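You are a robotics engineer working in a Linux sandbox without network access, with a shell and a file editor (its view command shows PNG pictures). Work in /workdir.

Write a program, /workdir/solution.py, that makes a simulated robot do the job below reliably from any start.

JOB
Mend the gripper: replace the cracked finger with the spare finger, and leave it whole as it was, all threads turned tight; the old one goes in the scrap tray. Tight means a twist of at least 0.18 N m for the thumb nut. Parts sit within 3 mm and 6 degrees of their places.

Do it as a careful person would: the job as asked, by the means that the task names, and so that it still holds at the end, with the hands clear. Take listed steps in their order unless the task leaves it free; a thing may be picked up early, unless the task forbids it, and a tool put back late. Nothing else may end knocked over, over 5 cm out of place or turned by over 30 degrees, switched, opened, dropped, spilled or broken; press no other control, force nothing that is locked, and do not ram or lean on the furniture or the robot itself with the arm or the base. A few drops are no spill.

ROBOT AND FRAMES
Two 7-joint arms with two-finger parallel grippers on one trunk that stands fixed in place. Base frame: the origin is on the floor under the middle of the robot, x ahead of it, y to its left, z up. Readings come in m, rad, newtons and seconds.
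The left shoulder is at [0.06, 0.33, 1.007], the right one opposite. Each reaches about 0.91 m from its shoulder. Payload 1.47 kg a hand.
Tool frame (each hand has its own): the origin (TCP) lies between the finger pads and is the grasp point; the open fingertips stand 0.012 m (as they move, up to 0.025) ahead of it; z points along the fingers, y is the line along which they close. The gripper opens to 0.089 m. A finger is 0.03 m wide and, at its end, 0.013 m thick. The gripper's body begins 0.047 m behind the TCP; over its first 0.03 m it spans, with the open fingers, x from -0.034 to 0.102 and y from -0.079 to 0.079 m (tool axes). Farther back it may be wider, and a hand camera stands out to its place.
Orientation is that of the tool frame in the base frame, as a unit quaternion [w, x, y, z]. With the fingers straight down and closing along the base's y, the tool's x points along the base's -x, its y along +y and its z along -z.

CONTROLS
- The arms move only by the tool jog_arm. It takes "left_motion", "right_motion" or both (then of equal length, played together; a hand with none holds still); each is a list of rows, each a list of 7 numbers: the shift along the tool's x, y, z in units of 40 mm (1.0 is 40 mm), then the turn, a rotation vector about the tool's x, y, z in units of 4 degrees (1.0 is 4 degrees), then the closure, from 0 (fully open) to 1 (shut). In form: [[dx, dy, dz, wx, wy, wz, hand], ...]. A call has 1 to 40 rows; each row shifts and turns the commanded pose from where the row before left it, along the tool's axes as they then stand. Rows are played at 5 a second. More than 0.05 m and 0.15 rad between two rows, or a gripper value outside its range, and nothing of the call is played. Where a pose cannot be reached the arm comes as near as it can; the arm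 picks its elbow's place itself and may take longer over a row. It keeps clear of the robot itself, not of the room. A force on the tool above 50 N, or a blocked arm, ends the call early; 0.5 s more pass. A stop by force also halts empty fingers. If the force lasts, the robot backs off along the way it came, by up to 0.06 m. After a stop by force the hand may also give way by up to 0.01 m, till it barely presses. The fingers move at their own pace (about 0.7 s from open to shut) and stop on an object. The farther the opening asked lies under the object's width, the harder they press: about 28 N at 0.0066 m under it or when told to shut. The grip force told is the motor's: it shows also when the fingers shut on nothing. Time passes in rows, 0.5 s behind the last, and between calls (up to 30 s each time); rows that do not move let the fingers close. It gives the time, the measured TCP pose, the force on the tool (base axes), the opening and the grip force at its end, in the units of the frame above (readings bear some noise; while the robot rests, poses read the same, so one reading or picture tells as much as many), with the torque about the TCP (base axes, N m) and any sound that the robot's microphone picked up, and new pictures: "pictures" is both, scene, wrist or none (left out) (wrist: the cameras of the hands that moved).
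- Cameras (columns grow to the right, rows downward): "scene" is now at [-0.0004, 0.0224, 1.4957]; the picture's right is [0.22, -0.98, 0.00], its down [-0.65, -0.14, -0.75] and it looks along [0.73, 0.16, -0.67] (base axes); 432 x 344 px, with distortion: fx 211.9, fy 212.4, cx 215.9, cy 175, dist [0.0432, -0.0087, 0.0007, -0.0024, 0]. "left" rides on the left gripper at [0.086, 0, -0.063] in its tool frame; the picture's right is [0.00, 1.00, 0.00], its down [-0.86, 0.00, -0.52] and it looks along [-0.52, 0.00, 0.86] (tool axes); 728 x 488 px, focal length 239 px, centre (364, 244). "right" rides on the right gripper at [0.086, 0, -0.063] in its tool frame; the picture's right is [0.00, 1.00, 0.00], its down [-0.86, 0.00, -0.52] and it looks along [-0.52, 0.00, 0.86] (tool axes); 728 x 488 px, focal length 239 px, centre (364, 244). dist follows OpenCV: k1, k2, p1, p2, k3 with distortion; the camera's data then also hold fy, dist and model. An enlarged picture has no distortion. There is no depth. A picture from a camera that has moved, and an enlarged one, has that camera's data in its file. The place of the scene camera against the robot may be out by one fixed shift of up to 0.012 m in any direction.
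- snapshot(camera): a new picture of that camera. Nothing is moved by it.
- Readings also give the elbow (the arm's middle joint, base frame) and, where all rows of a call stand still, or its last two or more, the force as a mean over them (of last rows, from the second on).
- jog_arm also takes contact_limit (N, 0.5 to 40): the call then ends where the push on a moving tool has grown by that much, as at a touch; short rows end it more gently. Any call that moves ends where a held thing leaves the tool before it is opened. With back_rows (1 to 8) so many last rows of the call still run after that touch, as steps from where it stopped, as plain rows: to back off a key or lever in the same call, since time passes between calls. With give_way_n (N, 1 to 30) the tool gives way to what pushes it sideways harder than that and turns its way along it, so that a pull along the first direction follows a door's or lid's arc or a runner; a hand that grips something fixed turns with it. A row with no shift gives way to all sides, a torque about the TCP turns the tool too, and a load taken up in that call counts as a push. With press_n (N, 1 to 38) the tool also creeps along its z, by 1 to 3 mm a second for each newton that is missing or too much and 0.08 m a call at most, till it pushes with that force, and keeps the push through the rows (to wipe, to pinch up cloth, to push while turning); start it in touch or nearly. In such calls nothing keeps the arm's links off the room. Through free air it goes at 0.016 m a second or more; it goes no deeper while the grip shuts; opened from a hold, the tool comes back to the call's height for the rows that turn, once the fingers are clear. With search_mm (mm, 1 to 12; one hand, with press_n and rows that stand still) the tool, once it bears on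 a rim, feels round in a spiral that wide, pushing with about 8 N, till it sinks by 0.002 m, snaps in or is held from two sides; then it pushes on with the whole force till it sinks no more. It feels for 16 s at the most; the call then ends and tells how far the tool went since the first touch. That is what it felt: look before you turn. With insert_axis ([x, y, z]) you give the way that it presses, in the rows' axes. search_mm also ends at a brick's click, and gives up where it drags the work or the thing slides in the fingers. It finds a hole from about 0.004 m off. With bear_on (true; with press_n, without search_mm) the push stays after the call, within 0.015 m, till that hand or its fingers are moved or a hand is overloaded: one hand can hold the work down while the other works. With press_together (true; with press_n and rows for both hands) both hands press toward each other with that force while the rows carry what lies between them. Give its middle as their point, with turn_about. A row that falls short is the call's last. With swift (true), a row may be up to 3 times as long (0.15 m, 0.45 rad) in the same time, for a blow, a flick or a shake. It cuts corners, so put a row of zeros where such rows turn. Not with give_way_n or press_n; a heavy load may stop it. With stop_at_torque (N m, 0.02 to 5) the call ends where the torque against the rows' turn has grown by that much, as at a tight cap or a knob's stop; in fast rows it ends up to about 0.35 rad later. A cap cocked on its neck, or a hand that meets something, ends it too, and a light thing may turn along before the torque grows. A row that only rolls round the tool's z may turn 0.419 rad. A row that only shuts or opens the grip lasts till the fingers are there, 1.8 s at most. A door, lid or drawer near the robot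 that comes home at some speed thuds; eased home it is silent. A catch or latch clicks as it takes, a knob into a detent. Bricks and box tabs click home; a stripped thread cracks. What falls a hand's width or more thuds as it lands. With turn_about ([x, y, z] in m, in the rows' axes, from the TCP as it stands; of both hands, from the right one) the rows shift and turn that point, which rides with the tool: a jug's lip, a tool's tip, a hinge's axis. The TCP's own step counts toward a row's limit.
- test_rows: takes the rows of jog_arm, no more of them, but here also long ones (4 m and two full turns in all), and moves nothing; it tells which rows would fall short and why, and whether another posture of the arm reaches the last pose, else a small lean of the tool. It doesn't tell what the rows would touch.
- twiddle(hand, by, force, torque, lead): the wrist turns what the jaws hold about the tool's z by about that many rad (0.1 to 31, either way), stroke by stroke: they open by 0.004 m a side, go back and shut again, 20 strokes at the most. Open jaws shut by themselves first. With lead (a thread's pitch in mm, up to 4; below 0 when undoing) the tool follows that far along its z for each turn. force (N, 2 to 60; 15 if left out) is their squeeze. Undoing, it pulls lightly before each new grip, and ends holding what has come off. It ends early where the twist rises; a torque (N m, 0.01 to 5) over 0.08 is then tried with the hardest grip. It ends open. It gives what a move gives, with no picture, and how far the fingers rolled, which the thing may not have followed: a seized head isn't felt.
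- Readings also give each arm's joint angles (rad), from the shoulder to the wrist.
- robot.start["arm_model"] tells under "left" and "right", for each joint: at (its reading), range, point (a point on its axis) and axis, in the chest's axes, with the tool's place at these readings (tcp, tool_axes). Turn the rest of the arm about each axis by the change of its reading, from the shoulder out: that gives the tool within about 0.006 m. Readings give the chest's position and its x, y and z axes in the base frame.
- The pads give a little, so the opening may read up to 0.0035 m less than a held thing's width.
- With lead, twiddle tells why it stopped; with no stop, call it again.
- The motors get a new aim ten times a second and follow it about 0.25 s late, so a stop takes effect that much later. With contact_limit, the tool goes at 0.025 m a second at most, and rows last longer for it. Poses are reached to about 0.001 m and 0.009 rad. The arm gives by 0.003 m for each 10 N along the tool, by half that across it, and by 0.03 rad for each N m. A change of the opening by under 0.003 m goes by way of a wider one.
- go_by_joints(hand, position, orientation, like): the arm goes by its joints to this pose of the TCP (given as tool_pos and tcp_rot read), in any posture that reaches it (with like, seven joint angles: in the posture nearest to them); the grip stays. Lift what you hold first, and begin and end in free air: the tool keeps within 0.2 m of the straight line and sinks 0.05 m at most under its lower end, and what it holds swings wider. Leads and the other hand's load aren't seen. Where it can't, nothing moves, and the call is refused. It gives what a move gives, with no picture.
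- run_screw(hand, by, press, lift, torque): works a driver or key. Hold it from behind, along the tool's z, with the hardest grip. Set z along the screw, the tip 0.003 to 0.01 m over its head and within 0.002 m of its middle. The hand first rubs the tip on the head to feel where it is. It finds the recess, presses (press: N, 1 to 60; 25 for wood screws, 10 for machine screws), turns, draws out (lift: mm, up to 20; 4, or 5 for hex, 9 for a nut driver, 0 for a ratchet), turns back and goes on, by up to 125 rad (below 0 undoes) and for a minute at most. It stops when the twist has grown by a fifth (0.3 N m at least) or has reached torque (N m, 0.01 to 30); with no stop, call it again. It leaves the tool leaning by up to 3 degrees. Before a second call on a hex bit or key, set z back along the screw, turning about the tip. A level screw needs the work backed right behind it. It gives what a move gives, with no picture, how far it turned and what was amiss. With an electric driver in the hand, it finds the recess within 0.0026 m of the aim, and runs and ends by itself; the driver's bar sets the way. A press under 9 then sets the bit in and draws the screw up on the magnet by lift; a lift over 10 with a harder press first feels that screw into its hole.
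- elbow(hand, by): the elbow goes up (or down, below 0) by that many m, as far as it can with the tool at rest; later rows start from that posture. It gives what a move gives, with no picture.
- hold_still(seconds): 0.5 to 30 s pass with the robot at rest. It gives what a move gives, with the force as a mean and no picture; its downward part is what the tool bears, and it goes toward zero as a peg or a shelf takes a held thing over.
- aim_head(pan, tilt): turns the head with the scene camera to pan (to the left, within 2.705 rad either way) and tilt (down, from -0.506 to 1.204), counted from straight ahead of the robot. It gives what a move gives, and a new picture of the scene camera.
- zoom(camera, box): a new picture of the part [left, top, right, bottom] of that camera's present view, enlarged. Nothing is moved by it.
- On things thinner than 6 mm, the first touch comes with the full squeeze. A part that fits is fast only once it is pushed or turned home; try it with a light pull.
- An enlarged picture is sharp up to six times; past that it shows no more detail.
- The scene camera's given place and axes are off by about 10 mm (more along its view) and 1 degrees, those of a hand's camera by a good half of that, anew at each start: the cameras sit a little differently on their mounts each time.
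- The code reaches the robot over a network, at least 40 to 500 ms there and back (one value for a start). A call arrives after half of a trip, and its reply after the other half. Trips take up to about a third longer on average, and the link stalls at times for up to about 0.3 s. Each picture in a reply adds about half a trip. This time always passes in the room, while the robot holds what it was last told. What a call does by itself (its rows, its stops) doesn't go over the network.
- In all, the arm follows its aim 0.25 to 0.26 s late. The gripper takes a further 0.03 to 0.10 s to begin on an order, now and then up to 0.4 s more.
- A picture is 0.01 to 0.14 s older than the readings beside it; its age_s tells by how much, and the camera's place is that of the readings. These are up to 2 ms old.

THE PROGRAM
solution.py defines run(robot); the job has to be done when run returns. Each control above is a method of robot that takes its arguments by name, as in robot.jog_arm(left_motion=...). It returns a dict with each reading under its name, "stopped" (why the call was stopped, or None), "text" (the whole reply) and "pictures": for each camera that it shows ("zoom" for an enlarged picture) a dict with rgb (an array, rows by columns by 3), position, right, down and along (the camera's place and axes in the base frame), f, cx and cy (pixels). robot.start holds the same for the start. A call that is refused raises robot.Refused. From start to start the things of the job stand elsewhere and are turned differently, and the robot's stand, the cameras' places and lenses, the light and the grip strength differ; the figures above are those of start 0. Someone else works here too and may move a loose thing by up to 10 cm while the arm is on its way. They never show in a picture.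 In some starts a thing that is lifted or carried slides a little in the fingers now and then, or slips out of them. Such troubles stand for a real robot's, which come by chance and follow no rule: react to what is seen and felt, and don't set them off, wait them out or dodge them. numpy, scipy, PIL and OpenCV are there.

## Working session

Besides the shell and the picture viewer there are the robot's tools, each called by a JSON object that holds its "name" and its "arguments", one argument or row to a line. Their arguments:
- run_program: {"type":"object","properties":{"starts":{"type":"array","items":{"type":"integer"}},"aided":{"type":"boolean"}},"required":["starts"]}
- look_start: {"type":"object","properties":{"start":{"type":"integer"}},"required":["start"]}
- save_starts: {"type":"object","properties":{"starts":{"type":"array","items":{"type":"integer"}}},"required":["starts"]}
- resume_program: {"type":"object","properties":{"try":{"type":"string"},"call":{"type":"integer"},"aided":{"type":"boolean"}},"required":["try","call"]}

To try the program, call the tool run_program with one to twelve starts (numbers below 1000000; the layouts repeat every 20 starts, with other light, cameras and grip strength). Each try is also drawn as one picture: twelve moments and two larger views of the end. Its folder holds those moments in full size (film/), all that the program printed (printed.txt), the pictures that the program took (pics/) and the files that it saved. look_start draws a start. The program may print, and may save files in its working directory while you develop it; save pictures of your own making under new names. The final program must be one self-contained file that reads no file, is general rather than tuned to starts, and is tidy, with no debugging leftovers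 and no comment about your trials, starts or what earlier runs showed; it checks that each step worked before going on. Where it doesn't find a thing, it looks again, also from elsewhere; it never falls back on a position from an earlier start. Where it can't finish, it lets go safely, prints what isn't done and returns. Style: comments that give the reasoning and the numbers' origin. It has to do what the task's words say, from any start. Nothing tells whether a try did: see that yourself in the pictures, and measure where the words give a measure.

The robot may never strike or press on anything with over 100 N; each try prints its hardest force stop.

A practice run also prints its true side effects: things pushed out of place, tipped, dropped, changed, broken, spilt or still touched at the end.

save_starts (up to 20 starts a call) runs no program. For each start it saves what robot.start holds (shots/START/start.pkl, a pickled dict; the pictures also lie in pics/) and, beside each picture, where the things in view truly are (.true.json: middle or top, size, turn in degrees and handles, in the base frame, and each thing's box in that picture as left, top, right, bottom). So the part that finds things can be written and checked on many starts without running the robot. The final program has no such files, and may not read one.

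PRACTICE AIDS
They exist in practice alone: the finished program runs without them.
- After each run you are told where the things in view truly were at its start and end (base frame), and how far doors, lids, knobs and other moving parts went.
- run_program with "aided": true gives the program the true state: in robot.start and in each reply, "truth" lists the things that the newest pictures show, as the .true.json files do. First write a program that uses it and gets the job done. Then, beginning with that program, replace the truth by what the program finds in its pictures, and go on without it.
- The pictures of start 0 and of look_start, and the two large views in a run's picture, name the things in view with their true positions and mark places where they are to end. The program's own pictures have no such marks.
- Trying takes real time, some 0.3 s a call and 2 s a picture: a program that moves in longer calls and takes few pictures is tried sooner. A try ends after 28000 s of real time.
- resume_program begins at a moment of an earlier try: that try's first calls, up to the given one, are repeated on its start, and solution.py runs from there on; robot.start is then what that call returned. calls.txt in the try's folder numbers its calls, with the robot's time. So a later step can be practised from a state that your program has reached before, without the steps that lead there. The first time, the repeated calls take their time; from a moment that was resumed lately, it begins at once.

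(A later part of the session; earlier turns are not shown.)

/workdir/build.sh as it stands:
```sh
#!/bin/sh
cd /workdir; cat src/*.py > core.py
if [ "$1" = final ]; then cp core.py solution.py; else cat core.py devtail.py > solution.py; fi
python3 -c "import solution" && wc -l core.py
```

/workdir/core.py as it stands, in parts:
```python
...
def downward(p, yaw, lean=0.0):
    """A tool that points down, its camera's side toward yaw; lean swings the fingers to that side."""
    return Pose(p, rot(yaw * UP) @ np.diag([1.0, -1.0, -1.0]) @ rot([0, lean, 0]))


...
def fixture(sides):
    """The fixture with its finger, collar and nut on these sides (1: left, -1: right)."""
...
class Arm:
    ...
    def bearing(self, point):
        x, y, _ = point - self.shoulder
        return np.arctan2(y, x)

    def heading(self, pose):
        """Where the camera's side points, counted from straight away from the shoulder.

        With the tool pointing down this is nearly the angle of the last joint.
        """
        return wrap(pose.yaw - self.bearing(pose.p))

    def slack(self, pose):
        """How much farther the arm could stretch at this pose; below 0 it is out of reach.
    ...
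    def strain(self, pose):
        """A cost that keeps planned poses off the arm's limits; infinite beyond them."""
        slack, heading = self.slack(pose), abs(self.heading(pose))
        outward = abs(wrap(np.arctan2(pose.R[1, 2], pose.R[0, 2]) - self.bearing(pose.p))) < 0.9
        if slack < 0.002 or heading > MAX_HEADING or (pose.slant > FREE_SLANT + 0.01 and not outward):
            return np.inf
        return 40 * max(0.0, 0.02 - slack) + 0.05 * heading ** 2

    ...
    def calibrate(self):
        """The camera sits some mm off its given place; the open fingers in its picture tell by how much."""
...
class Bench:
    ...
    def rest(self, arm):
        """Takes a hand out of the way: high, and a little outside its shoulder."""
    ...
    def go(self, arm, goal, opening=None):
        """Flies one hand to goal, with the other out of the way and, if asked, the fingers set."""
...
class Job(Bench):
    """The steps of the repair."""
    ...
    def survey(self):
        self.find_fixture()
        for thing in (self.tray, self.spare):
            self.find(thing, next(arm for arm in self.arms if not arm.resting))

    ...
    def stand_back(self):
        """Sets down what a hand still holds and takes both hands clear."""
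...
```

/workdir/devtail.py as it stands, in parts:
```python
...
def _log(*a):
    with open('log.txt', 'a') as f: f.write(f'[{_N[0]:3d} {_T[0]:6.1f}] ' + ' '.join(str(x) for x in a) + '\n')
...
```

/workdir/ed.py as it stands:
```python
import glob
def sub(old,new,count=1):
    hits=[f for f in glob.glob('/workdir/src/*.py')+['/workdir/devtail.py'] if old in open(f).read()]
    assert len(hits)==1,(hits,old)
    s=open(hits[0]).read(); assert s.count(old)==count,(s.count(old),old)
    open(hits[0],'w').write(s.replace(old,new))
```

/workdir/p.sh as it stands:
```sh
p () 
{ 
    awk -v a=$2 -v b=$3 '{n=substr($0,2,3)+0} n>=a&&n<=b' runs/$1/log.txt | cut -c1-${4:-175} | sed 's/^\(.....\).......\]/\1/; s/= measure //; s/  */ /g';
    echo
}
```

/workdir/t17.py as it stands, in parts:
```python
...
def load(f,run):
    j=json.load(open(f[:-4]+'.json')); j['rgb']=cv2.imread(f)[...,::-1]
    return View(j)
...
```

{"name": "run_program", "arguments": {
  "starts": [1,2,8,9,12,16]
}}

```text
start 1: the program ran to its end; ended at 797 s after 384 calls; force stops 0; side effects: gr nut r on the floor; picture: runs/027_start1/film.png
truly, at the start (base frame, m): orange finger middle [0.621, 0.136, 0.794], turned -90.0 degrees; clamp collar middle [0.657, 0.136, 0.804], turned -90.0 degrees; spare finger middle [0.68, -0.135, 0.746], turned 57.0 degrees; clamp collar middle [0.657, 0.064, 0.804], turned -90.0 degrees; thumb nut middle [0.657, 0.136, 0.817], turned -90.0 degrees; thumb nut middle [0.657, 0.064, 0.817], turned -90.0 degrees; cracked finger middle [0.621, 0.064, 0.794], turned -90.0 degrees; scrap tray top [0.66, 0.34, 0.744], turned 90.0 degrees; scrap tray middle [0.66, 0.34, 0.754], turned -90.0 degrees
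truly, at the end (base frame, m): orange finger middle [0.621, 0.136, 0.794], turned -90.0 degrees; spare finger middle [0.679, -0.137, 0.746], turned 59.0 degrees; clamp collar middle [0.558, 0.004, 0.744], turned -80.0 degrees; thumb nut middle [0.657, 0.136, 0.817], turned -90.0 degrees; cracked finger middle [0.558, -0.101, 0.746], turned 4.0 degrees; scrap tray top [0.66, 0.34, 0.744], turned 90.0 degrees; scrap tray middle [0.66, 0.34, 0.754], turned -90.0 degrees
solution.py:581: RuntimeWarning: invalid value encountered in scalar divide
  return hits / np.sqrt(len(points) * np.maximum(visible, len(points) / 2))  # what is hidden counts half

start 2: the program ran to its end; ended at 1006 s after 424 calls; force stops 0; side effects: gr nut r on the floor; gr worn was dropped, not set down; picture: runs/027_start2/film.png
truly, at the start (base frame, m): orange finger middle [0.62, 0.036, 0.794], turned -90.0 degrees; clamp collar middle [0.657, 0.036, 0.804], turned -90.0 degrees; spare finger middle [0.603, -0.207, 0.746], turned 105.0 degrees; clamp collar middle [0.657, -0.036, 0.804], turned -90.0 degrees; thumb nut middle [0.657, 0.036, 0.817], turned -90.0 degrees; thumb nut middle [0.657, -0.036, 0.817], turned -90.0 degrees; cracked finger middle [0.621, -0.036, 0.794], turned -90.0 degrees; scrap tray top [0.66, 0.24, 0.744], turned 90.0 degrees; scrap tray middle [0.66, 0.24, 0.754], turned -90.0 degrees
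truly, at the end (base frame, m): orange finger middle [0.62, 0.036, 0.794], turned -90.0 degrees; clamp collar middle [0.657, 0.036, 0.804], turned -90.0 degrees; spare finger middle [0.597, -0.159, 0.746], turned -163.0 degrees; thumb nut middle [0.657, 0.036, 0.817], turned -90.0 degrees; cracked finger middle [0.631, 0.111, 0.746], turned -52.0 degrees; scrap tray top [0.66, 0.24, 0.744], turned 90.0 degrees; scrap tray middle [0.66, 0.24, 0.754], turned -90.0 degrees
solution.py:581: RuntimeWarning: invalid value encountered in scalar divide
  return hits / np.sqrt(len(points) * np.maximum(visible, len(points) / 2))  # what is hidden counts half

start 8: the program ran to its end; ended at 1098 s after 661 calls; force stops 0; side effects: none; picture: runs/027_start8/film.png
truly, at the start (base frame, m): orange finger middle [0.621, 0.036, 0.794], turned -90.0 degrees; clamp collar middle [0.657, 0.036, 0.804], turned -90.0 degrees; spare finger middle [0.737, -0.186, 0.746], turned 130.0 degrees; clamp collar middle [0.657, -0.036, 0.804], turned -90.0 degrees; thumb nut middle [0.657, 0.036, 0.817], turned -90.0 degrees; thumb nut middle [0.657, -0.036, 0.817], turned -90.0 degrees; cracked finger middle [0.621, -0.036, 0.794], turned -90.0 degrees; scrap tray top [0.66, 0.24, 0.744], turned 90.0 degrees
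truly, at the end (base frame, m): orange finger middle [0.621, 0.036, 0.794], turned -90.0 degrees; spare finger middle [0.602, -0.091, 0.746], turned -176.0 degrees; clamp collar middle [0.626, -0.025, 0.744], turned -167.0 degrees; thumb nut middle [0.657, 0.036, 0.817], turned -90.0 degrees; thumb nut middle [0.638, -0.099, 0.749], turned -165.0 degrees; cracked finger middle [0.659, -0.124, 0.752], turned -85.0 degrees; scrap tray top [0.66, 0.24, 0.744], turned 90.0 degrees; scrap tray middle [0.66, 0.24, 0.754], turned -90.0 degrees

start 9: the program ran to its end; ended at 1255 s after 626 calls; force stops 0; side effects: none; picture: runs/027_start9/film.png
truly, at the start (base frame, m): orange finger middle [0.62, 0.036, 0.794], turned -90.0 degrees; clamp collar middle [0.657, 0.036, 0.804], turned -90.0 degrees; spare finger middle [0.718, -0.199, 0.746], turned 125.0 degrees; clamp collar middle [0.657, -0.036, 0.804], turned -90.0 degrees; thumb nut middle [0.657, 0.036, 0.817], turned -90.0 degrees; thumb nut middle [0.657, -0.036, 0.817], turned -90.0 degrees; cracked finger middle [0.621, -0.036, 0.794], turned -90.0 degrees; scrap tray top [0.66, 0.24, 0.744], turned 90.0 degrees; scrap tray middle [0.66, 0.24, 0.754], turned -90.0 degrees
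truly, at the end (base frame, m): orange finger middle [0.62, 0.036, 0.794], turned -90.0 degrees; spare finger middle [0.557, -0.12, 0.746], turned 135.0 degrees; thumb nut middle [0.657, 0.036, 0.817], turned -90.0 degrees; thumb nut middle [0.637, -0.139, 0.749], turned -75.0 degrees; cracked finger middle [0.614, 0.082, 0.777], turned -179.0 degrees; scrap tray top [0.66, 0.24, 0.744], turned 90.0 degrees; scrap tray middle [0.66, 0.24, 0.754], turned -90.0 degrees

start 12: the program ran to its end; ended at 719 s after 336 calls; force stops 0; side effects: none; picture: runs/027_start12/film.png
truly, at the start (base frame, m): orange finger middle [0.62, 0.086, 0.794], turned -90.0 degrees; clamp collar middle [0.657, 0.086, 0.804], turned -90.0 degrees; spare finger middle [0.574, -0.115, 0.746], turned -42.0 degrees; clamp collar middle [0.657, 0.014, 0.804], turned -90.0 degrees; thumb nut middle [0.657, 0.086, 0.817], turned -90.0 degrees; thumb nut middle [0.657, 0.014, 0.817], turned -90.0 degrees; cracked finger middle [0.62, 0.014, 0.794], turned -90.0 degrees; scrap tray top [0.66, 0.29, 0.744], turned 90.0 degrees
truly, at the end (base frame, m):

start 16: the program ran to its end; ended at 673 s after 332 calls; force stops 0; side effects: none; picture: runs/027_start16/film.png
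truly, at the start (base frame, m): orange finger middle [0.464, -0.413, 0.794], turned -135.0 degrees; clamp collar middle [0.49, -0.439, 0.804], turned -135.0 degrees; spare finger middle [0.425, -0.362, 0.746], turned 147.0 degrees; clamp collar middle [0.439, -0.49, 0.804], turned -135.0 degrees; thumb nut middle [0.49, -0.439, 0.817], turned -135.0 degrees; thumb nut middle [0.439, -0.49, 0.817], turned -135.0 degrees; cracked finger middle [0.413, -0.464, 0.794], turned -135.0 degrees; scrap tray top [0.636, -0.297, 0.744], turned 45.0 degrees; leaflet middle [0.689, -0.651, 0.873], turned -128.0 degrees
truly, at the end (base frame, m): orange finger middle [0.464, -0.413, 0.794], turned -135.0 degrees; clamp collar middle [0.49, -0.439, 0.804], turned -135.0 degrees; spare finger middle [0.483, -0.398, 0.788], turned 163.0 degrees; clamp collar middle [0.456, -0.467, 0.752], turned -117.0 degrees; thumb nut middle [0.49, -0.439, 0.817], turned -135.0 degrees; thumb nut middle [0.33, -0.56, 0.749], turned 124.0 degrees; cracked finger middle [0.413, -0.464, 0.794], turned -134.0 degrees; scrap tray top [0.636, -0.297, 0.744], turned 45.0 degrees; scrap tray middle [0.636, -0.297, 0.754], turned -135.0 degrees
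```

```bash
cd /workdir; for d in runs/027_*; do echo $d; grep -E 'DROP|RESULT|drag_out|Error|FAIL' $d/log.txt | sed 's/^\(.....\).......\]/\1/; s/  */ /g; s/> drag_out.*/DRAG/; s/ t[0-9].[0-9]$//' | cut -c1-120 | awk '{printf "%s%s", $0, (/RESULT/ ? "\n" : " ")}'; done
```

```text
runs/027_start1
[105 318.0] DROP collar [-9.7 -2.8 86.8] y12.4 [134 348.9] RESULT ok collar [-23.1 -1.2 48.7] y-0.2 t0.1 105 29
[141 362.6] DROP thumb nut [-20.3 -12.4 82.7] y-24.7 [183 427.8] RESULT ok thumb nut [ -61.6 -236.6 17.9] y-0.2 t179.9 141 42
[191 452.6] DROP thumb nut [-3.5 -7.4 83.9] y-5.9 [281 620.8] RESULT FAIL the thumb nut was not found [-2.9 -6.4 83.3] y-5.7
[288 646.5] DROP collar [ 12.1 -24.9 108.7] y9.7 [314 674.5] RESULT ok collar [ 20.4 -171.8 0.3] y-0.2 t0.1 288 26
[320 685.9] DROP collar [ -0.7 -33.1 109.2] y28.6 [329 691.7] RESULT ok collar [-93.7 -57.2 0.2] y-0.2 t0.1 320 9
[337 717.0] DROP cracked finger [ 12.1 -25.8 109.6] y11.0 [346 722.7] RESULT ok cracked finger [ 23.9 -73.9 -0.3] y17.2 t0.0 337 9
[353 740.3] DROP cracked finger [ 19.2 42.6 108.4] y-4.7 [383 789.2] RESULT ok cracked finger [-70.4 -56.9 -1. ] y-114.9 t0.3 353 30
runs/027_start12
[ 81 315.7] DROP thumb nut [-15. -12.5 84.7] y-0.4 [142 418.5] RESULT ok thumb nut [-44.6 -82.2 18.2] y0.1 t179.9 81 61
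[149 434.9] DROP spare finger [ 7.7 89.9 94.1] y15.9 [172 467.4] RESULT ok spare finger [-63. 159.3 -0.4] y15.6 t0.1 149 23
[178 479.9] DROP thumb nut [ 2.7 4.5 84. ] y-11.4 [254 575.5] DRAG [254 575.5] RESULT FAIL the thumb nut lies where no hand can get at it [11. 50.1 11.5] y-2.0 t23.8
[264 592.9] DROP collar [-76.3 130.3 65.5] y4.1 [273 599.0] RESULT ok collar [-74.6 118.8 0.6] y0.1 t0.1 264 9
[286 621.0] RESULT FAIL no pick [ -41.9 -143.2 0.2] y3.9
[294 654.4] DROP collar [-20. -22.4 83.9] y-26.3 [303 660.1] RESULT ok collar [-60.8 -36.1 0.4] y0.1 t0.1 294 9
[310 678.5] DROP collar [ 7.8 -3.5 83. ] y-23.6 [335 713.0] RESULT ok collar [ 49.9 -45.8 7.8] y0.1 t0.0 310 25
runs/027_start16
[ 70 270.6] DROP thumb nut [-16. -27.3 83.1] y-25.9 [138 366.0] RESULT FAIL the thumb nut could not be set down on the bench [ -8.6 -124.3 50. ] y-176.7 t108.5
[147 389.3] DROP spare finger [ 9.2 123.5 94.5] y-25.5 [180 435.2] RESULT ok spare finger [-23.8 132.4 -0.5] y61.1 t0.1 147 33
[186 449.0] DROP spare finger [ 6.2 70.2 93.9] y-20.9 [318 638.1] RESULT FAIL the spare finger was not found [ 6.2 69.9 93.9] y-20.9
[325 663.2] DROP collar [ -5.7 27.1 113. ] y23.7 [331 669.1] DRAG [331 669.1] RESULT FAIL the collar lies where no hand can get at it [-5.2 27.3 7.7] y23.2
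runs/027_start2
[ 93 350.1] RESULT slipped the cracked finger slipped out
[107 378.4] DROP collar [ 3.3 -27.6 82. ] y6.3 [179 492.6] DRAG [179 492.6] RESULT FAIL the collar lies where no hand can get at it [ 2.9 -15.6 11.4] y-177.8 t90.0
[187 522.6] DROP cracked finger [ 25.8 -19.1 85.5] y12.8 [215 573.6] RESULT ok cracked finger [ -0.3 -87.2 -0.2] y-49.7 t0.1 187 28
[222 589.9] DROP thumb nut [ -2.9 -46.3 60.9] y-20.9 [275 667.2] RESULT ok thumb nut [ 6. -104.3 17.9] y-0.0 t180.0 222 53
[281 687.8] DROP cracked finger [-7.3 83.5 94.9] y0.8 [291 695.5] RESULT ok cracked finger [ 3. 170.5 -0.5] y38.0 t0.1 281 10
[298 719.4] DROP thumb nut [-7.8 28.8 92.7] y-2.1 [381 910.9] RESULT FAIL the thumb nut was not found [-7.8 28.6 92.3] y-2.1
[389 941.2] DROP spare finger [ -0.8 1.7 118.5] y-18.5 [423 999.4] RESULT ok spare finger [-136.7 31.7 0.6] y-130.8 t0.1 389 34
runs/027_start8
[ 91 337.3] DROP collar [26.2 15.2 85.3] y-8.0 [117 358.4] DRAG [117 358.4] RESULT FAIL the collar lies where no hand can get at it [-37.2 14.1 3.1] y-0.2
[124 384.4] DROP cracked finger [ 20. -18.8 81.2] y10.7 [202 448.4] DRAG [334 630.3] RESULT ok cracked finger [ 69.9 -111.3 12.7] y47.6 t90.0 124 210
[340 648.3] DROP spare finger [-13.6 -23.5 83.5] y-9.5 [402 755.6] RESULT FAIL the spare finger could not be put on the bench [-50.8 -90.7 0.1] y-85.0
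[421 790.2] DROP cracked finger [20.5 -8.2 83.2] y-0.1 [483 866.3] RESULT FAIL the cracked finger could not be put on the bench [ 17.4 -69.1 3.1] y-4.5
[491 890.5] DROP thumb nut [-4.5 -3.7 84.5] y-9.0 [522 910.0] DRAG [660 1092.7] RESULT FAIL the thumb nut could not be put on the bench [-21.5 -61.5 18.5] y-0.2 t179.9
runs/027_start9
[ 95 358.4] DROP collar [-10.6 -7.8 81.5] y20.1 [104 365.6] RESULT ok collar [-45.1 -64.5 0.5] y-0.2 t0.1 95 9
[111 393.5] DROP spare finger [11. -3. 86.2] y-24.2 [136 445.0] RESULT ok spare finger [-60.7 -53.7 8.2] y-91.6 t5.0 111 25
[142 463.2] DROP cracked finger [ 6.2 27.1 95.8] y23.0 [151 470.4] DRAG [176 536.2] RESULT ok cracked finger [-13.7 33.2 8.4] y-0.0 t5.1 142 34
[184 561.6] DROP cracked finger [ 19.8 107.1 95.5] y-17.1 [207 597.2] RESULT ok cracked finger [ 18.8 175.2 0.4] y48.3 t0.1 184 23
[214 616.6] DROP collar [ -4. -46.6 56.4] y-5.9 [314 798.6] RESULT FAIL the collar could not be put on the bench [ 32.7 -66.8 0.6] y-0.2
[322 823.3] DROP cracked finger [-9.8 71. 94.6] y-26.9 [590 1167.3] RESULT FAIL the cracked finger was not found [-9.7 71.1 94.4] y-26.9
[597 1203.8] DROP spare finger [ 8.7 10.5 85.5] y17.5 [625 1247.2] RESULT ok spare finger [-52.6 49. 0.3] y80.8 t0.0 597 28
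```

```bash
cd /workdir && . ./p.sh; p 027_start16 84 101 150; p 027_start12 273 286 150
```

```text
[ 84 291.3] jog r ri=32 co=6 [-49.7 -45.2 29.1] y-94.1 t168.2 F [0 0 0] w 42.3 
[ 85 292.8] jog r ri=2 [-49.7 -46.7 30.5] y-94.1 t168.2 F [0 0 0] w 25.2 
[ 86 294.4] jog r ri=5 co=6 [-50.7 -46.5 38.8] y-94.2 t168.3 F [ 0 0 -1] w 25.2 
[ 86 294.4] > place right on the bench
[ 87 294.4] right thumb nut 0.84 [-49.6 -30.2 26.8] y85.8 t179.6
[ 87 294.4] = inspect right True [-13.6 -0. 15.1] pitch 168.7
[ 88 300.0] jog r ri=20 [ -15.2 -122.6 61.1] y2.5 t120.6 F [0 0 0] w 25.2 
[ 91 300.0] right collar 0.00 0.00 s0.28 0.20 0.00 s0.14 s0.14 s0.24 s0.20 s0.19 None
[ 93 300.0] right spare finger 0.00 0.00 s0.00 s0.00 s0.00 s0.00 s0.00 s0.00 None
[ 94 300.0] right thumb nut 0.88 [ -9.2 -122.3 42.1] y-177.5 t109.1
[ 94 300.0] = inspect right True [-13.3 -0. 14.9] pitch 168.5
[ 95 303.6] jog r ri=15 co=6 [ -15.4 -123.1 61.4] y3.1 t120.3 F [ 0 1 -1] w 25.2 right hand out of reach, approached as far as the arm can: row
[ 95 303.6] = OFF [ 1.1 1.9 24.8] 0.024
[ 96 305.2] jog r ri=5 co=6 [ -14.9 -121.1 69.3] y3.1 t120.3 F [-1 0 -1] w 25.2 
[ 97 305.2] right thumb nut 0.88 [ -8.8 -120.8 50.3] y-176.7 t108.8
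[ 97 305.2] = inspect right True [-13.3 -0. 14.9] pitch 168.5
[ 98 308.0] jog r ri=20 co=6 [ -13.7 -125.1 67.6] y3.5 t120.4 F [ 0 -1 -1] w 25.2 right hand out of reach, approached as far as the arm can: row
[ 98 308.0] = OFF [ 0.8 -0.7 31. ] 0.01
[ 99 309.6] jog r ri=5 co=6 [ -12.8 -125.3 75.9] y3.8 t120.3 F [ 0 0 -1] w 25.2 
[100 309.6] right thumb nut 0.90 [ -6.7 -124.8 57. ] y-176.5 t108.8
[100 309.6] = inspect right True [-13.2 -0. 14.8] pitch 168.5
[101 312.2] jog r ri=21 co=6 [ -15.2 -125.3 67.2] y3.6 t120.4 F [0 0 0] w 25.2 right hand out of reach, approached as far as the arm can: row 7 
[101 312.2] = OFF [-0.4 0.2 30.7] 0.01

[273 599.0] left collar 0.14 0.08 s0.81 0.98 [-74.6 118.8 0.6] y0.1 t0.1
[273 599.0] > bring collar on the bench
[273 599.0] RESULT ok collar [-74.6 118.8 0.6] y0.1 t0.1 264 9
[273 599.0] > pick spare finger on the bench
[273 599.0] = plan_grasp spare finger on the bench left [ -71.4 -145.6 27.2] y3.6 t180.0 open 0.036
[274 601.2] jog l le=2 [-77.6 130.7 106.6] y4.1 t179.8 F [0 0 0] w 35.6 
[275 602.2] jog l le=17 [-77.8 128.1 105.5] y4.1 t179.8 F [0 0 0] w 35.6 left hand out of reach, approached as far as the arm can: row 2 (row 2: j
[275 602.2] = OFF [ -6. 273.6 44.7] 0.009
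[275 602.2] > find spare finger left
[277 602.2] left spare finger 0.55 0.60 s0.08 s0.07 s0.05 s0.19 s0.14 s0.10 [ -43.2 -143.1 0.2] y5.1 t1.0
[277 602.2] > pick spare finger on the bench
[277 602.2] = plan_grasp spare finger on the bench left [ -72.2 -145.7 26.5] y5.1 t180.0 open 0.036
[278 608.8] jog l le=17 [-79.2 124.2 103.9] y4.2 t179.3 F [-1 0 1] w 35.6 left hand out of reach, approached as far as the arm can: row 2 (row 2
[278 608.8] = OFF [ -6.6 269.8 43.1] 0.02
[278 608.8] > find spare finger left
[280 608.8] left spare finger 0.65 0.62 s0.19 s0.10 s0.10 s0.22 s0.15 s0.07 [ -41.3 -142.7 0. ] y3.9 t0.2
[280 608.8] > pick spare finger on the bench
[280 608.8] = plan_grasp spare finger on the bench left [ -70.3 -144.7 27. ] y3.9 t180.0 open 0.036
[281 614.9] jog l le=16 [-81.5 120.8 102.4] y4.2 t179.3 F [0 0 0] w 35.6 left hand out of reach, approached as far as the arm can: row 2 (row 2: j
[281 614.9] = OFF [-10.9 265.6 41.5] 0.014
[281 614.9] > find spare finger left
[283 614.9] left spare finger 0.66 0.57 s0.21 s0.10 s0.10 s0.22 s0.15 s0.11 [ -42.7 -143.1 0. ] y3.9 t0.2
[283 614.9] > pick spare finger on the bench
[283 614.9] = plan_grasp spare finger on the bench left [ -71.7 -145. 26.9] y3.9 t180.0 open 0.036
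[284 621.0] jog l le=16 [-80.4 119.5 102.6] y4.2 t179.3 F [0 1 1] w 35.6 left hand out of reach, approached as far as the arm can: row 2 (row 2: j
[284 621.0] = OFF [ -8.4 264.6 41.7] 0.012
[284 621.0] > find spare finger left
[286 621.0] left spare finger 0.62 0.60 s0.21 s0.10 s0.10 s0.21 s0.14 s0.07 [ -41.9 -143.2 0.2] y3.9 t0.2
[286 621.0] RESULT FAIL no pick [ -41.9 -143.2 0.2] y3.9 t0.2
[286 621.0] > pick collar on the bench
[286 621.0] = plan_grasp collar on the bench right [-74.6 118.8 27.6] y87.4 t180.0 open 0.039
```

```bash
cd /workdir && . ./p.sh; p 027_start8 352 366 130; p 027_start8 432 442 130; p 027_start8 640 650 130; p 027_start9 296 308 130
```

```text
[352 670.9] jog l le=31 [-122.2 90.5 120.6] y-56.8 t179.9 F [0 0 1] w 35.5 left hand out of reach, approached as far as the
[352 670.9] = OFF [-65.8 142. 39.6] 0.503
[352 670.9] > find spare finger left
[354 670.9] left spare finger 0.66 0.66 s0.13 s0.11 s0.11 s0.10 s0.10 s0.09 [-51.6 -90.2 0.1] y-85.2 t0.0
[354 670.9] > pick spare finger on the bench
[354 670.9] = plan_grasp spare finger on the bench left [-54.9 -51.3 27.1] y-85.2 t180.0 open 0.036
[355 677.5] jog l le=10 [-122.4 88.2 119. ] y-57.3 t179.7 F [0 0 0] w 35.5 left hand out of reach, approached as far as the
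[355 677.5] = OFF [-68. 139.3 38. ] 0.486
[355 677.5] > find spare finger left
[357 677.5] left spare finger 0.67 0.64 s0.14 s0.11 s0.10 s0.10 s0.09 s0.09 [-52. -91.4 0.1] y-85.3 t0.0
[357 677.5] > pick spare finger on the bench
[357 677.5] = plan_grasp spare finger on the bench left [-55.2 -52.5 27.1] y-85.3 t180.0 open 0.036
[358 684.3] jog l le=10 [-122.8 87. 117.6] y-57.3 t179.7 F [0 0 0] w 35.5 left hand out of reach, approached as far as the
[358 684.3] = OFF [-68.1 139.3 36.6] 0.488
[358 684.3] > find spare finger left
[360 684.3] left spare finger 0.67 0.68 s0.15 s0.11 s0.10 s0.11 s0.10 s0.09 [-52.4 -91.1 0.1] y-85.3 t0.0
[360 684.3] > pick spare finger on the bench
[360 684.3] = plan_grasp spare finger on the bench left [-55.6 -52.2 27.1] y-85.3 t180.0 open 0.027
[361 691.6] jog l le=2 [-123.1 86.6 117.4] y-57.3 t179.5 F [1 0 0] w 26.8 
[362 692.7] jog l le=10 [-123.6 85.9 116.3] y-57.8 t179.6 F [0 0 0] w 26.8 left hand out of reach, approached as far as the
[362 692.7] = OFF [-68.5 137.9 35.3] 0.48
[362 692.7] > find spare finger left
[364 692.7] left spare finger 0.67 0.72 s0.17 s0.11 s0.11 s0.12 s0.09 s0.09 [-53.2 -90.4 0.1] y-85.3 t0.0
[364 692.7] > pick spare finger on the bench
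[364 692.7] = plan_grasp spare finger on the bench left [-56.4 -51.5 27.2] y-85.3 t180.0 open 0.036
[365 699.8] jog l le=2 [-123.7 85.8 116.3] y-57.8 t179.6 F [0 0 1] w 35.6 
[366 701.0] jog l le=10 [-121. 83.9 116.1] y-57.8 t179.2 F [0 0 0] w 35.6 left hand out of reach, approached as far as the
[366 701.0] = OFF [-65.1 135.2 35.2] 0.479
[366 701.0] > find spare finger left

[432 807.5] jog l le=2 [-272.7 429.8 306.4] y10.9 t179.7 F [1 0 0] w 41.6 
[433 812.7] jog l le=31 [-113. 72.7 125.3] y-0.2 t179.9 F [ 0 -1 1] w 41.6 left hand out of reach, approached as far as t
[433 812.7] = OFF [-63.6 135.7 44.8] 0.072
[433 812.7] > find cracked finger left
[434 812.7] left cracked finger 0.26 0.84 [ 16.2 -68.6 1.8] y-4.0 t9.5
[434 812.7] > pick cracked finger on the bench
[434 812.7] = plan_grasp cracked finger on the bench left [-49.8 -63.9 40. ] y-4.0 t180.0 open 0.042
[435 814.6] jog l le=10 [-112.3 71.3 125.5] y-0.2 t179.8 F [0 0 0] w 41.6 left hand out of reach, approached as far as the 
[435 814.6] = OFF [-63. 135. 45.] 0.066
[435 814.6] > find cracked finger left
[437 814.6] left cracked finger 0.20 0.72 s0.49 0.21 0.79 [ 17.4 -68.6 2.5] y-3.1 t8.3
[437 814.6] > pick cracked finger on the bench
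[437 814.6] = plan_grasp cracked finger on the bench left [-49. -64.8 42.7] y-3.1 t180.0 open 0.042
[438 818.3] jog l le=10 [-113.4 69.4 124.6] y-0.2 t179.7 F [ 0 0 -1] w 41.6 left hand out of reach, approached as far as t
[438 818.3] = OFF [-64.9 134. 44.1] 0.051
[438 818.3] > find cracked finger left
[439 818.3] left cracked finger 0.30 0.83 [ 16.3 -69.1 3. ] y-4.1 t9.4
[439 818.3] > pick cracked finger on the bench
[439 818.3] = plan_grasp cracked finger on the bench left [-49.7 -64.3 41.2] y-4.1 t180.0 open 0.042
[440 820.2] jog l le=10 [-113.4 69. 123.6] y-0.2 t179.6 F [1 0 0] w 41.6 left hand out of reach, approached as far as the 
[440 820.2] = OFF [-64.1 133.1 43.1] 0.068
[440 820.2] > find cracked finger left
[442 820.2] left cracked finger 0.22 0.67 s0.48 0.29 0.88 [ 16.7 -69.4 1.3] y-3.2 t8.5
[442 820.2] > pick cracked finger on the bench
[442 820.2] = plan_grasp cracked finger on the bench left [-49.6 -65.5 41.6] y-3.2 t180.0 open 0.042

[642 1059.2] right thumb nut s0.04 s0.03 s0.30 0.42 0.34 0.55 s0.14 s0.08 s0.41 0.48 0.28 0.47 s0.21 s0.07 None
[643 1066.4] jog r ri=7 [-19. -62.5 169.6] y21.9 t174.3 F [ 0 -1 -1] w 42.5 
[643 1066.4] = calibrate right True [ 90.1 -5.4 -63.7]
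[644 1066.4] right thumb nut 0.83 [-18.4 -63.4 18.2] y-0.2 t180.0
[644 1066.4] > pick thumb nut on the bench
[644 1066.4] = plan_grasp thumb nut on the bench right [-13. -63.5 32.6] y-1.4 t168.5 open 0.042
[645 1069.6] jog r ri=8 [-12.3 -61.4 66.7] y-1.6 t168.4 F [ 1 -1 0] w 42.5 
[645 1069.6] > find thumb nut right
[646 1069.6] right thumb nut 0.89 [-19.2 -62.1 18.5] y-0.2 t179.9
[647 1073.5] jog r ri=18 co=6 [-15.3 -63.6 46.2] y-1.3 t168.4 F [ 0 -1 1] w 42.5 stopped in row 15 (right hand): TOUCH
[648 1074.5] jog r ri=1 [-15. -63.7 67. ] y-1.3 t168.4 F [0 0 0] w 42.5 
[648 1074.5] > pick thumb nut on the bench
[648 1074.5] = plan_grasp thumb nut on the bench right [-29.7 -61.8 31.4] y-1.3 t157.1 open 0.042
[649 1077.8] jog r ri=9 [-30.3 -61.8 67.3] y-1.3 t157.0 F [ 0 0 -1] w 42.5 
[649 1077.8] > find thumb nut right

[296 766.6] jog r ri=2 [ 34.8 -66.5 59.8] y65.0 t179.9 F [0 1 0] w 39.0 
[296 766.6] > pick collar on the bench
[296 766.6] = plan_grasp collar on the bench right [ 35.7 -67. 30.7] y65.4 t180.0 open 0.039
[297 768.1] jog r ri=2 [ 35.9 -67.5 59.8] y65.7 t179.9 F [ 0 0 -1] w 39.0 
[297 768.1] > find collar right
[298 768.1] right collar 1.00 [ 34.7 -67.8 0.8] y-0.2 t0.1
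[299 772.6] jog r ri=16 co=6 [ 34.2 -67.7 33.4] y65.0 t179.5 F [1 0 2] w 39.0 
[300 774.1] jog r ri=2 [ 34.5 -67.8 33.3] y65.0 t179.5 F [ 0 -1 3] w 0.0 
[301 775.5] jog r ri=2 [ 34. -67.7 33.2] y65.0 t179.4 F [1 0 3] w 38.8 
[302 776.8] jog r ri=2 [ 32.6 -67.7 60.3] y65.0 t179.6 F [0 0 0] w 38.8 
[302 776.8] > pick collar on the bench
[302 776.8] = plan_grasp collar on the bench right [ 34.7 -67.7 30.7] y65.4 t180.0 open 0.039
[303 778.1] jog r ri=2 [ 35.6 -70.1 60.3] y65.3 t179.9 F [ 0 -1 0] w 38.8 
[303 778.1] > find collar right
[304 778.1] right collar 0.98 [ 33.6 -69.3 0.6] y-0.2 t0.1
[305 782.8] jog r ri=17 co=6 [ 35.3 -66.6 33.6] y65.6 t180.0 F [-1 0 4] w 39.1 
[306 784.4] jog r ri=2 [ 36.9 -66.1 33. ] y65.6 t179.8 F [0 0 5] w 0.1 
[307 786.3] jog r ri=2 [ 36.7 -66.1 32.9] y65.6 t179.8 F [0 0 0] w 38.7 
[308 787.5] jog r ri=2 [ 33. -67.1 57.8] y65.6 t179.9 F [0 0 0] w 38.7 
[308 787.5] = OFF [-3.7 -1. -3. ] 0.002
[308 787.5] > pick collar on the bench
[308 787.5] = plan_grasp collar on the bench right [ 33.6 -69.3 30.6] y65.3 t180.0 open 0.039
```

```bash
cd /workdir && grep -h 'out of reach' runs/02[4-7]_*/log.txt | sed 's/.*\(left\|right\) hand out of reach/\1/; s/[0-9.-]\+/N/g' | cut -c1-260 | sort | uniq -c | sort -rn | head -12; for r in 027_start12:275 027_start8:352 027_start16:95; do grep "^\[ *${r#*:} " runs/${r%:*}/log.txt | grep jog | sed 's/.*out of reach//' | cut -c1-700; done; grep -c 'out of reach' runs/0[12][0-9]_*/log.txt | grep -v ':0' | tr '\n' ' '; sed -n '275,276p' runs/027_start12/calls.txt | cut -c1-300
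```

```text
     24 left, approached as far as the arm can: row N (row N: joint N, N at its end (N is at the shoulder); short by N m and N rad)
     20 right, approached as far as the arm can: row N (row N: joint N at its end (N is at the shoulder); short by N m and N rad)
     17 left, approached as far as the arm can: row N (row N: joint N at its end (N is at the shoulder); short by N m and N rad)
      3 right, approached as far as the arm can: row N (row N: the arm is stretched; short by N m and N rad)
      2 right, approached as far as the arm can: row N (row N: joint N, N at its end (N is at the shoulder); short by N m and N rad)
      2 left, approached as far as the arm can: row N (row N: the arm is stretched; short by N m and N rad)
, approached as far as the arm can: row 2 (row 2: joint 1, 6 at its end (1 is at the shoulder); short by 0.019 m and 0.0 rad)
, approached as far as the arm can: row 23 (row 23: joint 6, 7 at its end (1 is at the shoulder); short by 0.017 m and 0.052 rad)
, approached as far as the arm can: row 2 (row 2: joint 5, 7 at its end (1 is at the shoulder); short by 0.004 m and 0.017 rad)
runs/012_start16/log.txt:2 runs/015_start47/log.txt:1 runs/027_start12/log.txt:10 runs/027_start16/log.txt:23 runs/027_start2/log.txt:1 runs/027_start8/log.txt:33 runs/027_start9/log.txt:1 275 602.2 s jog_arm
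276 602.3 s zoom
```

```bash
cd /workdir && python3 - <<'E'
import pickle,numpy as np
np.set_printoptions(precision=3,suppress=True,linewidth=200)
st=pickle.load(open('shots/0/start.pkl','rb'))
m=st['arm_model']; print(m.keys(), type(m['left']))
for side in ('left','right'):
    x=m[side]
    for k,v in x.items():
        if k=='joints':
            for j in v: print(side,j)
        else: print(side,k,v)
print([k for k in st if k not in('pictures',)])
E
```

```text
Traceback (most recent call last):
  File "<stdin>", line 4, in <module>
KeyError: 'arm_model'
```

```bash
cd /workdir && python3 - <<'E'
import pickle,numpy as np
st=pickle.load(open('shots/0/start.pkl','rb'))
print([k for k in st]); print(st.get('text','')[:1500])
E
grep -l 'arm_model' -r --include=*.py --include=*.txt --include=*.json . 2>/dev/null | head; ls runs | head -5; find runs -name '*model*' | head
```

```text
['stopped', 'text', 'time_s', 'left_tool_pos', 'left_tcp_rot', 'left_force', 'left_torque', 'left_width', 'left_grip_force', 'left_joint angles', 'left_elbow', 'right_tool_pos', 'right_tcp_rot', 'right_force', 'right_torque', 'right_width', 'right_grip_force', 'right_joint angles', 'right_elbow', 'chest position', 'chest axes', 'head pan, tilt', 'pictures']
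time_s: 0.0
left_tool_pos: [0.4261, 0.3166, 1.0162]
left_tcp_rot: [0.0, -0.001, 1.0, 0.0]
left_force: [-0.8, 0.0, 0.5]
left_torque: [0.0, 0.02, 0.01]
left_width: 0.0888
left_grip_force: 0.0
left_joint angles: [1.121, -0.635, -0.855, 2.244, -0.475, 1.372, -2.665]
left_elbow: [0.0351, 0.4787, 1.2643]
right_tool_pos: [0.3835, -0.0787, 1.0957]
right_tcp_rot: [0.0, 0.0, 1.0, 0.0]
right_force: [0.0, 0.8, 0.2]
right_torque: [0.03, 0.04, 0.05]
right_width: 0.0889
right_grip_force: 0.1
right_joint angles: [0.74, -0.232, -0.07, 1.916, -0.016, 1.456, -2.468]
right_elbow: [0.0501, -0.3446, 1.304]
chest position: [-0.0007, -0.0002, 1.0067]
chest axes: [[1.0, 0.0004, 0.0], [-0.0004, 1.0, 0.0], [0.0, 0.0, 1.0]]
head pan, tilt: [0.216, 0.728]
./runs/010_start5/solution.py
./runs/010_start13/solution.py
./runs/010_start16/solution.py
./runs/010_start6/solution.py
./runs/002_start0/solution.py
./runs/002_start0/printed.txt
./runs/010_start15/solution.py
./runs/010_start1/solution.py
002_start0
003_start0
004_start0
005_start0
006_start0
```

```bash
cd /workdir && grep -a 'range' runs/002_start0/printed.txt | head -3 | cut -c1-3000; grep -n 'arm_model' runs/010_start5/solution.py
```

```text
{'left': {'at': [1.12015, -0.63565, -0.85451, 2.24519, -0.47421, 1.37165, -2.66564], 'range': [[-3.05433, 3.05433], [-2.02458, 2.05949], [-3.05433, 3.05433], [-0.05236, 3.15905], [-3.05433, 3.05433], [-1.65806, 3.10669], [-3.05433, 3.05433]], 'point': [[0.06, 0.33, 0.0], [0.06, 0.33, 0.0], [-0.0158, 0.4866, 0.2358], [0.032, 0.4789, 0.2562], [0.3588, 0.3505, 0.256], [0.3588, 0.3505, 0.256], [0.4263, 0.3157, 0.159]], 'axis': [[0.0, 0.0, -1.0], [0.9001, 0.4356, 0.0], [0.2586, -0.5344, -0.8047], [0.3266, 0.8324, -0.4478], [-0.8715, 0.4485, 0.1981], [0.4576, 0.8892, -0.0002], [0.0004, 0.0001, 1.0]], 'slides':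 [False, False, False, False, False, False, False], 'tcp': [0.4263, 0.3157, 0.0092], 'tool_axes': [[-1.0, -0.0006, 0.0004], [-0.0006, 1.0, -0.0001], [-0.0004, -0.0001, -1.0]]}, 'right': {'at': [0.73932, -0.23161, -0.06929, 1.91707, -0.01588, 1.45543, -2.46824], 'range': [[-3.05433, 3.05433], [-2.02458, 2.05949], [-3.05433, 3.05433], [-0.05236, 3.15905], [-3.05433, 3.05433], [-1.65806, 3.10669], [-3.05433, 3.05433]], 'point': [[0.06, -0.33, 0.0], [0.06, -0.33, 0.0], [0.0103, -0.3753, 0.2852], [0.0504, -0.3436, 0.2972], [0.3241, -0.1268, 0.3348], [0.3241, -0.1268, 0.3348], [0.3835, -0.0794, 0.2378]], 'axis': [[0.0, 0.0, 1.0], [-0.6737, 0.739, 0.0], [-0.1696, -0.1546, 0.9733], [-0.6224, 0.7826, 0.0159], [0.7763, 0.6197, -0.115], [-0.6239, 0.7815, 0.0], [0.0, 0.0001, -1.0]], 'slides': [False, False, False, False, False, False, False], 'tcp': [0.3835, -0.0794, 0.088], 'tool_axes': [[-1.0, -0.0004, 0.0], [-0.0004, 1.0, 0.0001], [0.0, 0.0001, -1.0]]}}
[{'name': 'orange finger', 'centre': [0.62, 0.136, 0.794], 'size': [0.026, 0.097, 0.012], 'yaw': -90.0, 'tilt': 0, 'foot_top_z': [0.788, 0.8]}, {'name': 'spare finger', 'centre': [0.541, -0.102, 0.746], 'size': [0.026, 0.097, 0.012], 'yaw': -169.0, 'tilt': 0, 'foot_top_z': [0.74, 0.752]}, {'name': 'clamp collar', 'centre': [0.657, 0.064, 0.804], 'size': [0.023, 0.023, 0.008], 'yaw': -90.0, 'tilt': 0, 'foot_top_z': [0.8, 0.808]}, {'name': 'thumb nut', 'centre': [0.657, 0.136, 0.817], 'size': [0.026, 0.026, 0.018], 'yaw': -90.0, 'tilt': 0, 'foot_top_z': [0.808, 0.826]}, {'name': 'thumb nut', 'centre': [0.657, 0.064, 0.817], 'size': [0.026, 0.026, 0.018], 'yaw': -90.0, 'tilt': 0, 'foot_top_z': [0.808, 0.826]}, {'name': 'cracked finger', 'centre': [0.62, 0.064, 0.794], 'size': [0.026, 0.097, 0.012], 'yaw': -90.0, 'tilt': 0, 'foot_top_z':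 [0.788, 0.8]}, {'name': 'scrap tray', 'top': [0.66, 0.34, 0.744], 'size': [0.1, 0.14], 'yaw': 90.0}, {'name': 'scrap tray', 'centre': [0.66, 0.34, 0.754], 'size': [0.11, 0.15, 0.028], 'yaw': -90.0, 'tilt': 0, 'foot_top_z': [0.74, 0.768]}]
74:    pickle.dump(dict(log=log,side=side,C=C,yaw=yaw,model=robot.start['arm_model']),open('log.pkl','wb'))
```

```bash
cd /workdir && python3 - <<'E'
from ed import sub
sub("""'w', round(r[side + '_width'] * 1e3, 1), (r['stopped']""","""'w', round(r[side + '_width'] * 1e3, 1), 'q', np.array(r[side + '_joint angles']), (r['stopped']""")
sub("if name in ('jog_arm', 'twiddle'):","if name in ('jog_arm', 'twiddle', 'go_by_joints', 'elbow'):")
sub("if k not in ('pictures', 'hand', 'insert_axis')","if k not in ('pictures', 'hand', 'insert_axis', 'position', 'orientation', 'like')")
E
cat > exp_post.py <<'E'

def _run(robot):
    job = Job(robot)
    for arm in job.arms: arm.calibrate()
    job.survey(); rng = np.random.default_rng(3)
    for arm in job.arms:
        for k in range(30):
            if k % 6 == 0: job.rest(arm)
            for _ in range(500):
                goal = downward(job.fixture.pose((rng.uniform(-0.12, 0.04), rng.uniform(-0.28, 0.28), 0.125)), rng.uniform(-np.pi, np.pi))
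                if arm.strain(goal) < 0.3: break
            job.go(arm, goal, 0.04); _log('HEAD', round(arm.heading(goal), 1), 'bear', round(arm.bearing(goal.p), 1), 'slack', round(arm.slack(goal), 2))
    job.stand_back()
E
./build.sh; cat core.py devtail.py exp_post.py > solution.py
```

```text
1502 core.py
```

{"name": "run_program", "arguments": {
  "starts": [12]
}}

```text
start 12: the program ran to its end; ended at 343 s after 83 calls; force stops 0; side effects: none; picture: runs/028_start12/film.png
truly, at the start (base frame, m): orange finger middle [0.62, 0.086, 0.794], turned -90.0 degrees; clamp collar middle [0.657, 0.086, 0.804], turned -90.0 degrees; spare finger middle [0.574, -0.115, 0.746], turned -42.0 degrees; clamp collar middle [0.657, 0.014, 0.804], turned -90.0 degrees; thumb nut middle [0.657, 0.086, 0.817], turned -90.0 degrees; thumb nut middle [0.657, 0.014, 0.817], turned -90.0 degrees; cracked finger middle [0.62, 0.014, 0.794], turned -90.0 degrees; scrap tray top [0.66, 0.29, 0.744], turned 90.0 degrees
truly, at the end (base frame, m): orange finger middle [0.62, 0.086, 0.794], turned -90.0 degrees; clamp collar middle [0.657, 0.086, 0.804], turned -90.0 degrees; spare finger middle [0.574, -0.115, 0.746], turned -42.0 degrees; clamp collar middle [0.657, 0.014, 0.804], turned -90.0 degrees; thumb nut middle [0.657, 0.086, 0.817], turned -90.0 degrees; thumb nut middle [0.657, 0.014, 0.817], turned -90.0 degrees; cracked finger middle [0.62, 0.014, 0.794], turned -90.0 degrees; scrap tray top [0.66, 0.29, 0.744], turned 90.0 degrees; scrap tray middle [0.66, 0.29, 0.754], turned -90.0 degrees
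```

```bash
cd /workdir && sed -n '/spare finger  /,$p' runs/028_start12/log.txt | grep -E 'jog|HEAD' | sed -E 's/^.{13} *//; s/jog (.) ..=[0-9]+ /\1 /; s/ t[0-9.]+ F .* q / q /; s/\.[0-9]( |\])/&/g; s/  +/ /g; s/(left|right) hand out of reach.*\(row [0-9]+:/ !!/' | awk '/^HEAD/{printf "  h%s b%s s%s\n",$2,$4,$6; next}{ if (prev) printf "\n"; sub(/\[[^]]*\] y[-0-9.]+ /,""); printf "%s",substr($0,1,75); prev=0}' | cut -c1-150
```

```text
l q [ 0.7 -0.7 -0.7 2.3 -0.4 1.5 0.4] l q [ 0.7 -0.7 -0.7 2.3 -0.4 1.5 0.4] l q [ 1. 0.6 -0.5 1.6 0.3 1.1 0.5]   h0.7 b-0.6 s0.11
l q [ 1. 0.7 -0.8 1.6 0.5 1.1 1.6]   h1.9 b-0.4 s0.12
l q [ 0.6 0.8 -0.4 1.2 0.3 1.2 0. ]   h0.2 b-0.4 s0.05
l q [ 1. 0.5 -0.8 1.9 0.5 1. 1.4]   h1.7 b-0.3 s0.17
l q [ 0.9 0.4 -0.8 2. 0.4 0.9 0.9]   h1.2 b-0.2 s0.19
l q [ 0.6 0.6 -0.5 1.6 0.3 1. -0.5]   h-0.3 b-0.2 s0.12
l q [ 0.5 -0.6 -0.5 2.3 -0.3 1.4 0.3] l q [ 0.6 1. -0.3 0.8 0.2 1.3 0.3]   h0.4 b-0.5 s0.01
l q [ 0.5 0.3 -0.2 2. 0.1 0.9 -1. ]   h-1.0 b-0.3 s0.18
l q [ 0.4 0.5 -0.1 1.7 0. 1. -1.5]   h-1.5 b-0.4 s0.13
l q [ 0.9 0.4 -0.7 2. 0.3 0.9 1.6]   h1.9 b-0.3 s0.19
l q [ 0.2 0.4 -0.2 1.8 0.1 0.9 -1.8]   h-1.8 b-0.1 s0.14
l q [ 0.2 0.3 -0.1 2. 0. 0.9 -2.2]   h-2.2 b-0.2 s0.19
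l q [-0. -0.5 -0.1 2.3 -0.1 1.4 0.1] l q [ 0.2 0.7 0.1 1.3 -0.1 1.1 -1.5]   h-1.5 b-0.3 s0.06
l q [ 0.7 0.9 -0.3 1. 0.2 1.2 1. ]   h1.1 b-0.5 s0.03
l q [ 0.5 0.6 -0.3 1.5 0.2 1. 0.4]   h0.5 b-0.3 s0.1
l q [ 0.7 0.5 -0.2 1.7 0.1 1. 0.7]   h0.8 b-0.5 s0.14
l q [ 0.6 0.7 0. 1.3 -0. 1.1 -0.4]   h-0.4 b-0.6 s0.06
l q [ 0.6 0.9 -0.5 1.1 0.4 1.2 1.7]   h1.9 b-0.4 s0.04
l q [ 0.6 -0.7 -0.6 2.3 -0.3 1.4 0.4] l q [ 0.6 0.8 -0.6 1.4 0.4 1.2 1.4]   h1.7 b-0.1 s0.08
l q [ 0.2 0.6 -0. 1.5 0. 1. -1.4]   h-1.4 b-0.2 s0.1
l q [ 0.6 0.8 0. 1.2 -0. 1.2 -0.9]   h-0.9 b-0.6 s0.05
l q [ 0.8 0.9 -0.4 1. 0.3 1.3 1.2]   h1.3 b-0.6 s0.03
l q [ 0.2 0.4 0.1 1.8 -0.1 0.9 -2.3]   h-2.3 b-0.3 s0.15
l q [ 0.6 0.5 -0.1 1.7 0.1 0.9 -0.1]   h-0.1 b-0.5 s0.14
l q [ 0.3 -0.6 -0.4 2.3 -0.2 1.4 0.2] l q [ 0.6 1. -0.1 0.9 0.1 1.3 -1.4]   h-1.3 b-0.6 s0.02
l q [ 0.7 0.7 -0.1 1.4 0.1 1.1 -1.2]   h-1.1 b-0.6 s0.07
l q [ 0.2 0.4 -0.2 1.8 0.1 0.9 -2.3]   h-2.3 b-0.1 s0.15
l q [ 0.4 0.4 -0.2 1.8 0.1 0.9 -1.6]   h-1.5 b-0.2 s0.16
l q [ 0.6 0.8 -0.2 1.1 0.1 1.2 -1. ]   h-1.0 b-0.5 s0.04
l q [ 0.9 0.9 -0.7 1.2 0.6 1.3 2. ]   h2.2 b-0.4 s0.05
l q [ 0.9 -0.8 -0.8 2.3 -0.5 1.5 0.5] r q [ 0.1 -0.5 -0.2 2.3 -0.1 1.4 0.1] r q [ 0.3 0.5 0. 1.7 -0. 1. 0.7]   h-0.7 b0.3 s0.12
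r q [ 0.2 0.4 0.4 1.8 -0.2 0.9 -1. ]   h1.1 b0.5 s0.15
r q [ 0.1 0.4 0.1 1.8 -0.1 0.9 0. ]   h0.0 b0.2 s0.15
r q [ 0.2 0.6 0.4 1.5 -0.2 1.1 -0.7]   h0.9 b0.5 s0.1
r q [ 0.7 0.9 -0.1 1. 0.1 1.3 2. ]   h-2.0 b0.6 s0.03
r q [ 0.3 0.8 0.1 1.3 -0.1 1.1 0.1]   h-0.1 b0.3 s0.06
r q [-0. -0.5 -0.1 2.3 -0.1 1.4 0.1] r q [ 0.5 0.8 0.3 1.1 -0.2 1.2 -1.7]   h1.8 b0.7 s0.04
r q [ 0.3 0.7 -0.1 1.4 0.1 1.1 -0.5]   h0.5 b0.3 s0.07
r q [ 0.5 0.8 -0.3 1.3 0.2 1.1 0.7]   h-0.9 b0.3 s0.06
r q [ 0.7 0.7 -0.3 1.4 0.2 1.1 0.8]   h-0.9 b0.5 s0.08
r q [ 0.9 0.5 -0.6 1.8 0.3 1. 2.1]   h-2.3 b0.4 s0.14
r q [ 0.5 0.9 0.2 1. -0.1 1.2 -1.4]   h1.4 b0.6 s0.03
r q [ 0. -0.5 -0.2 2.3 -0.1 1.4 0.1] r q [ 0.5 0.7 0.2 1.4 -0.1 1.1 -2. ]   h2.0 b0.6 s0.08
r q [ 0.3 0.7 -0.2 1.4 0.1 1.1 -0.9]   h0.8 b0.2 s0.08
r q [ 0.6 0.8 0.1 1.2 -0. 1.2 -1.4]   h1.4 b0.6 s0.05
r q [ 0.7 0.7 -0.7 1.5 0.5 1.1 1.7]   h-2.0 b0.2 s0.1
r q [ 0.9 0.7 -0.7 1.5 0.5 1.1 2.1]   h-2.3 b0.4 s0.1
r q [ 0.3 0.7 -0.1 1.3 0.1 1.1 -1.1]   h1.0 b0.2 s0.07
r q [ 0.2 -0.6 -0.3 2.3 -0.2 1.4 0.2] r q [ 0.5 0.6 -0. 1.5 0. 1. 0.7]   h-0.7 b0.5 s0.1
r q [ 0.4 0.7 -0.1 1.4 0.1 1.1 0.9]   h-0.9 b0.3 s0.08
r q [-0.1 0.5 0.4 1.7 -0.2 1. -1.8]   h1.9 b0.2 s0.13
r q [ 0.6 0.5 -0.3 1.6 0.2 1. 2. ]   h-2.2 b0.4 s0.12
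r q [ 0.5 0.5 -0.3 1.6 0.2 1. 1.7]   h-1.8 b0.2 s0.12
r q [ 0.2 0.5 0.3 1.7 -0.2 1. -0.9]   h1.0 b0.4 s0.13
r q [-0.2 -0.5 -0. 2.3 0. 1.4 0. ] r q [ 0.5 0.9 0.4 1.1 -0.3 1.2 -0.6]   h0.7 b0.7 s0.04
r q [ 0.1 0.6 0.5 1.6 -0.3 1. -1.2]   h1.4 b0.5 s0.11
r q [ 0.2 0.6 0.2 1.6 -0.1 1. -0. ]   h0.1 b0.4 s0.11
r q [ 0.3 0.8 0.6 1.3 -0.4 1.2 -1.6]   h1.9 b0.7 s0.07
r q [ 0.4 0.7 -0.2 1.4 0.2 1.1 2. ]   h-2.1 b0.3 s0.07
r q [-0.1 0.5 0.5 1.7 -0.3 1. -1.7]   h1.9 b0.4 s0.14
r q [-0.5 -0.5 0.3 2.3 0.1 1.4 -0.1] 
```

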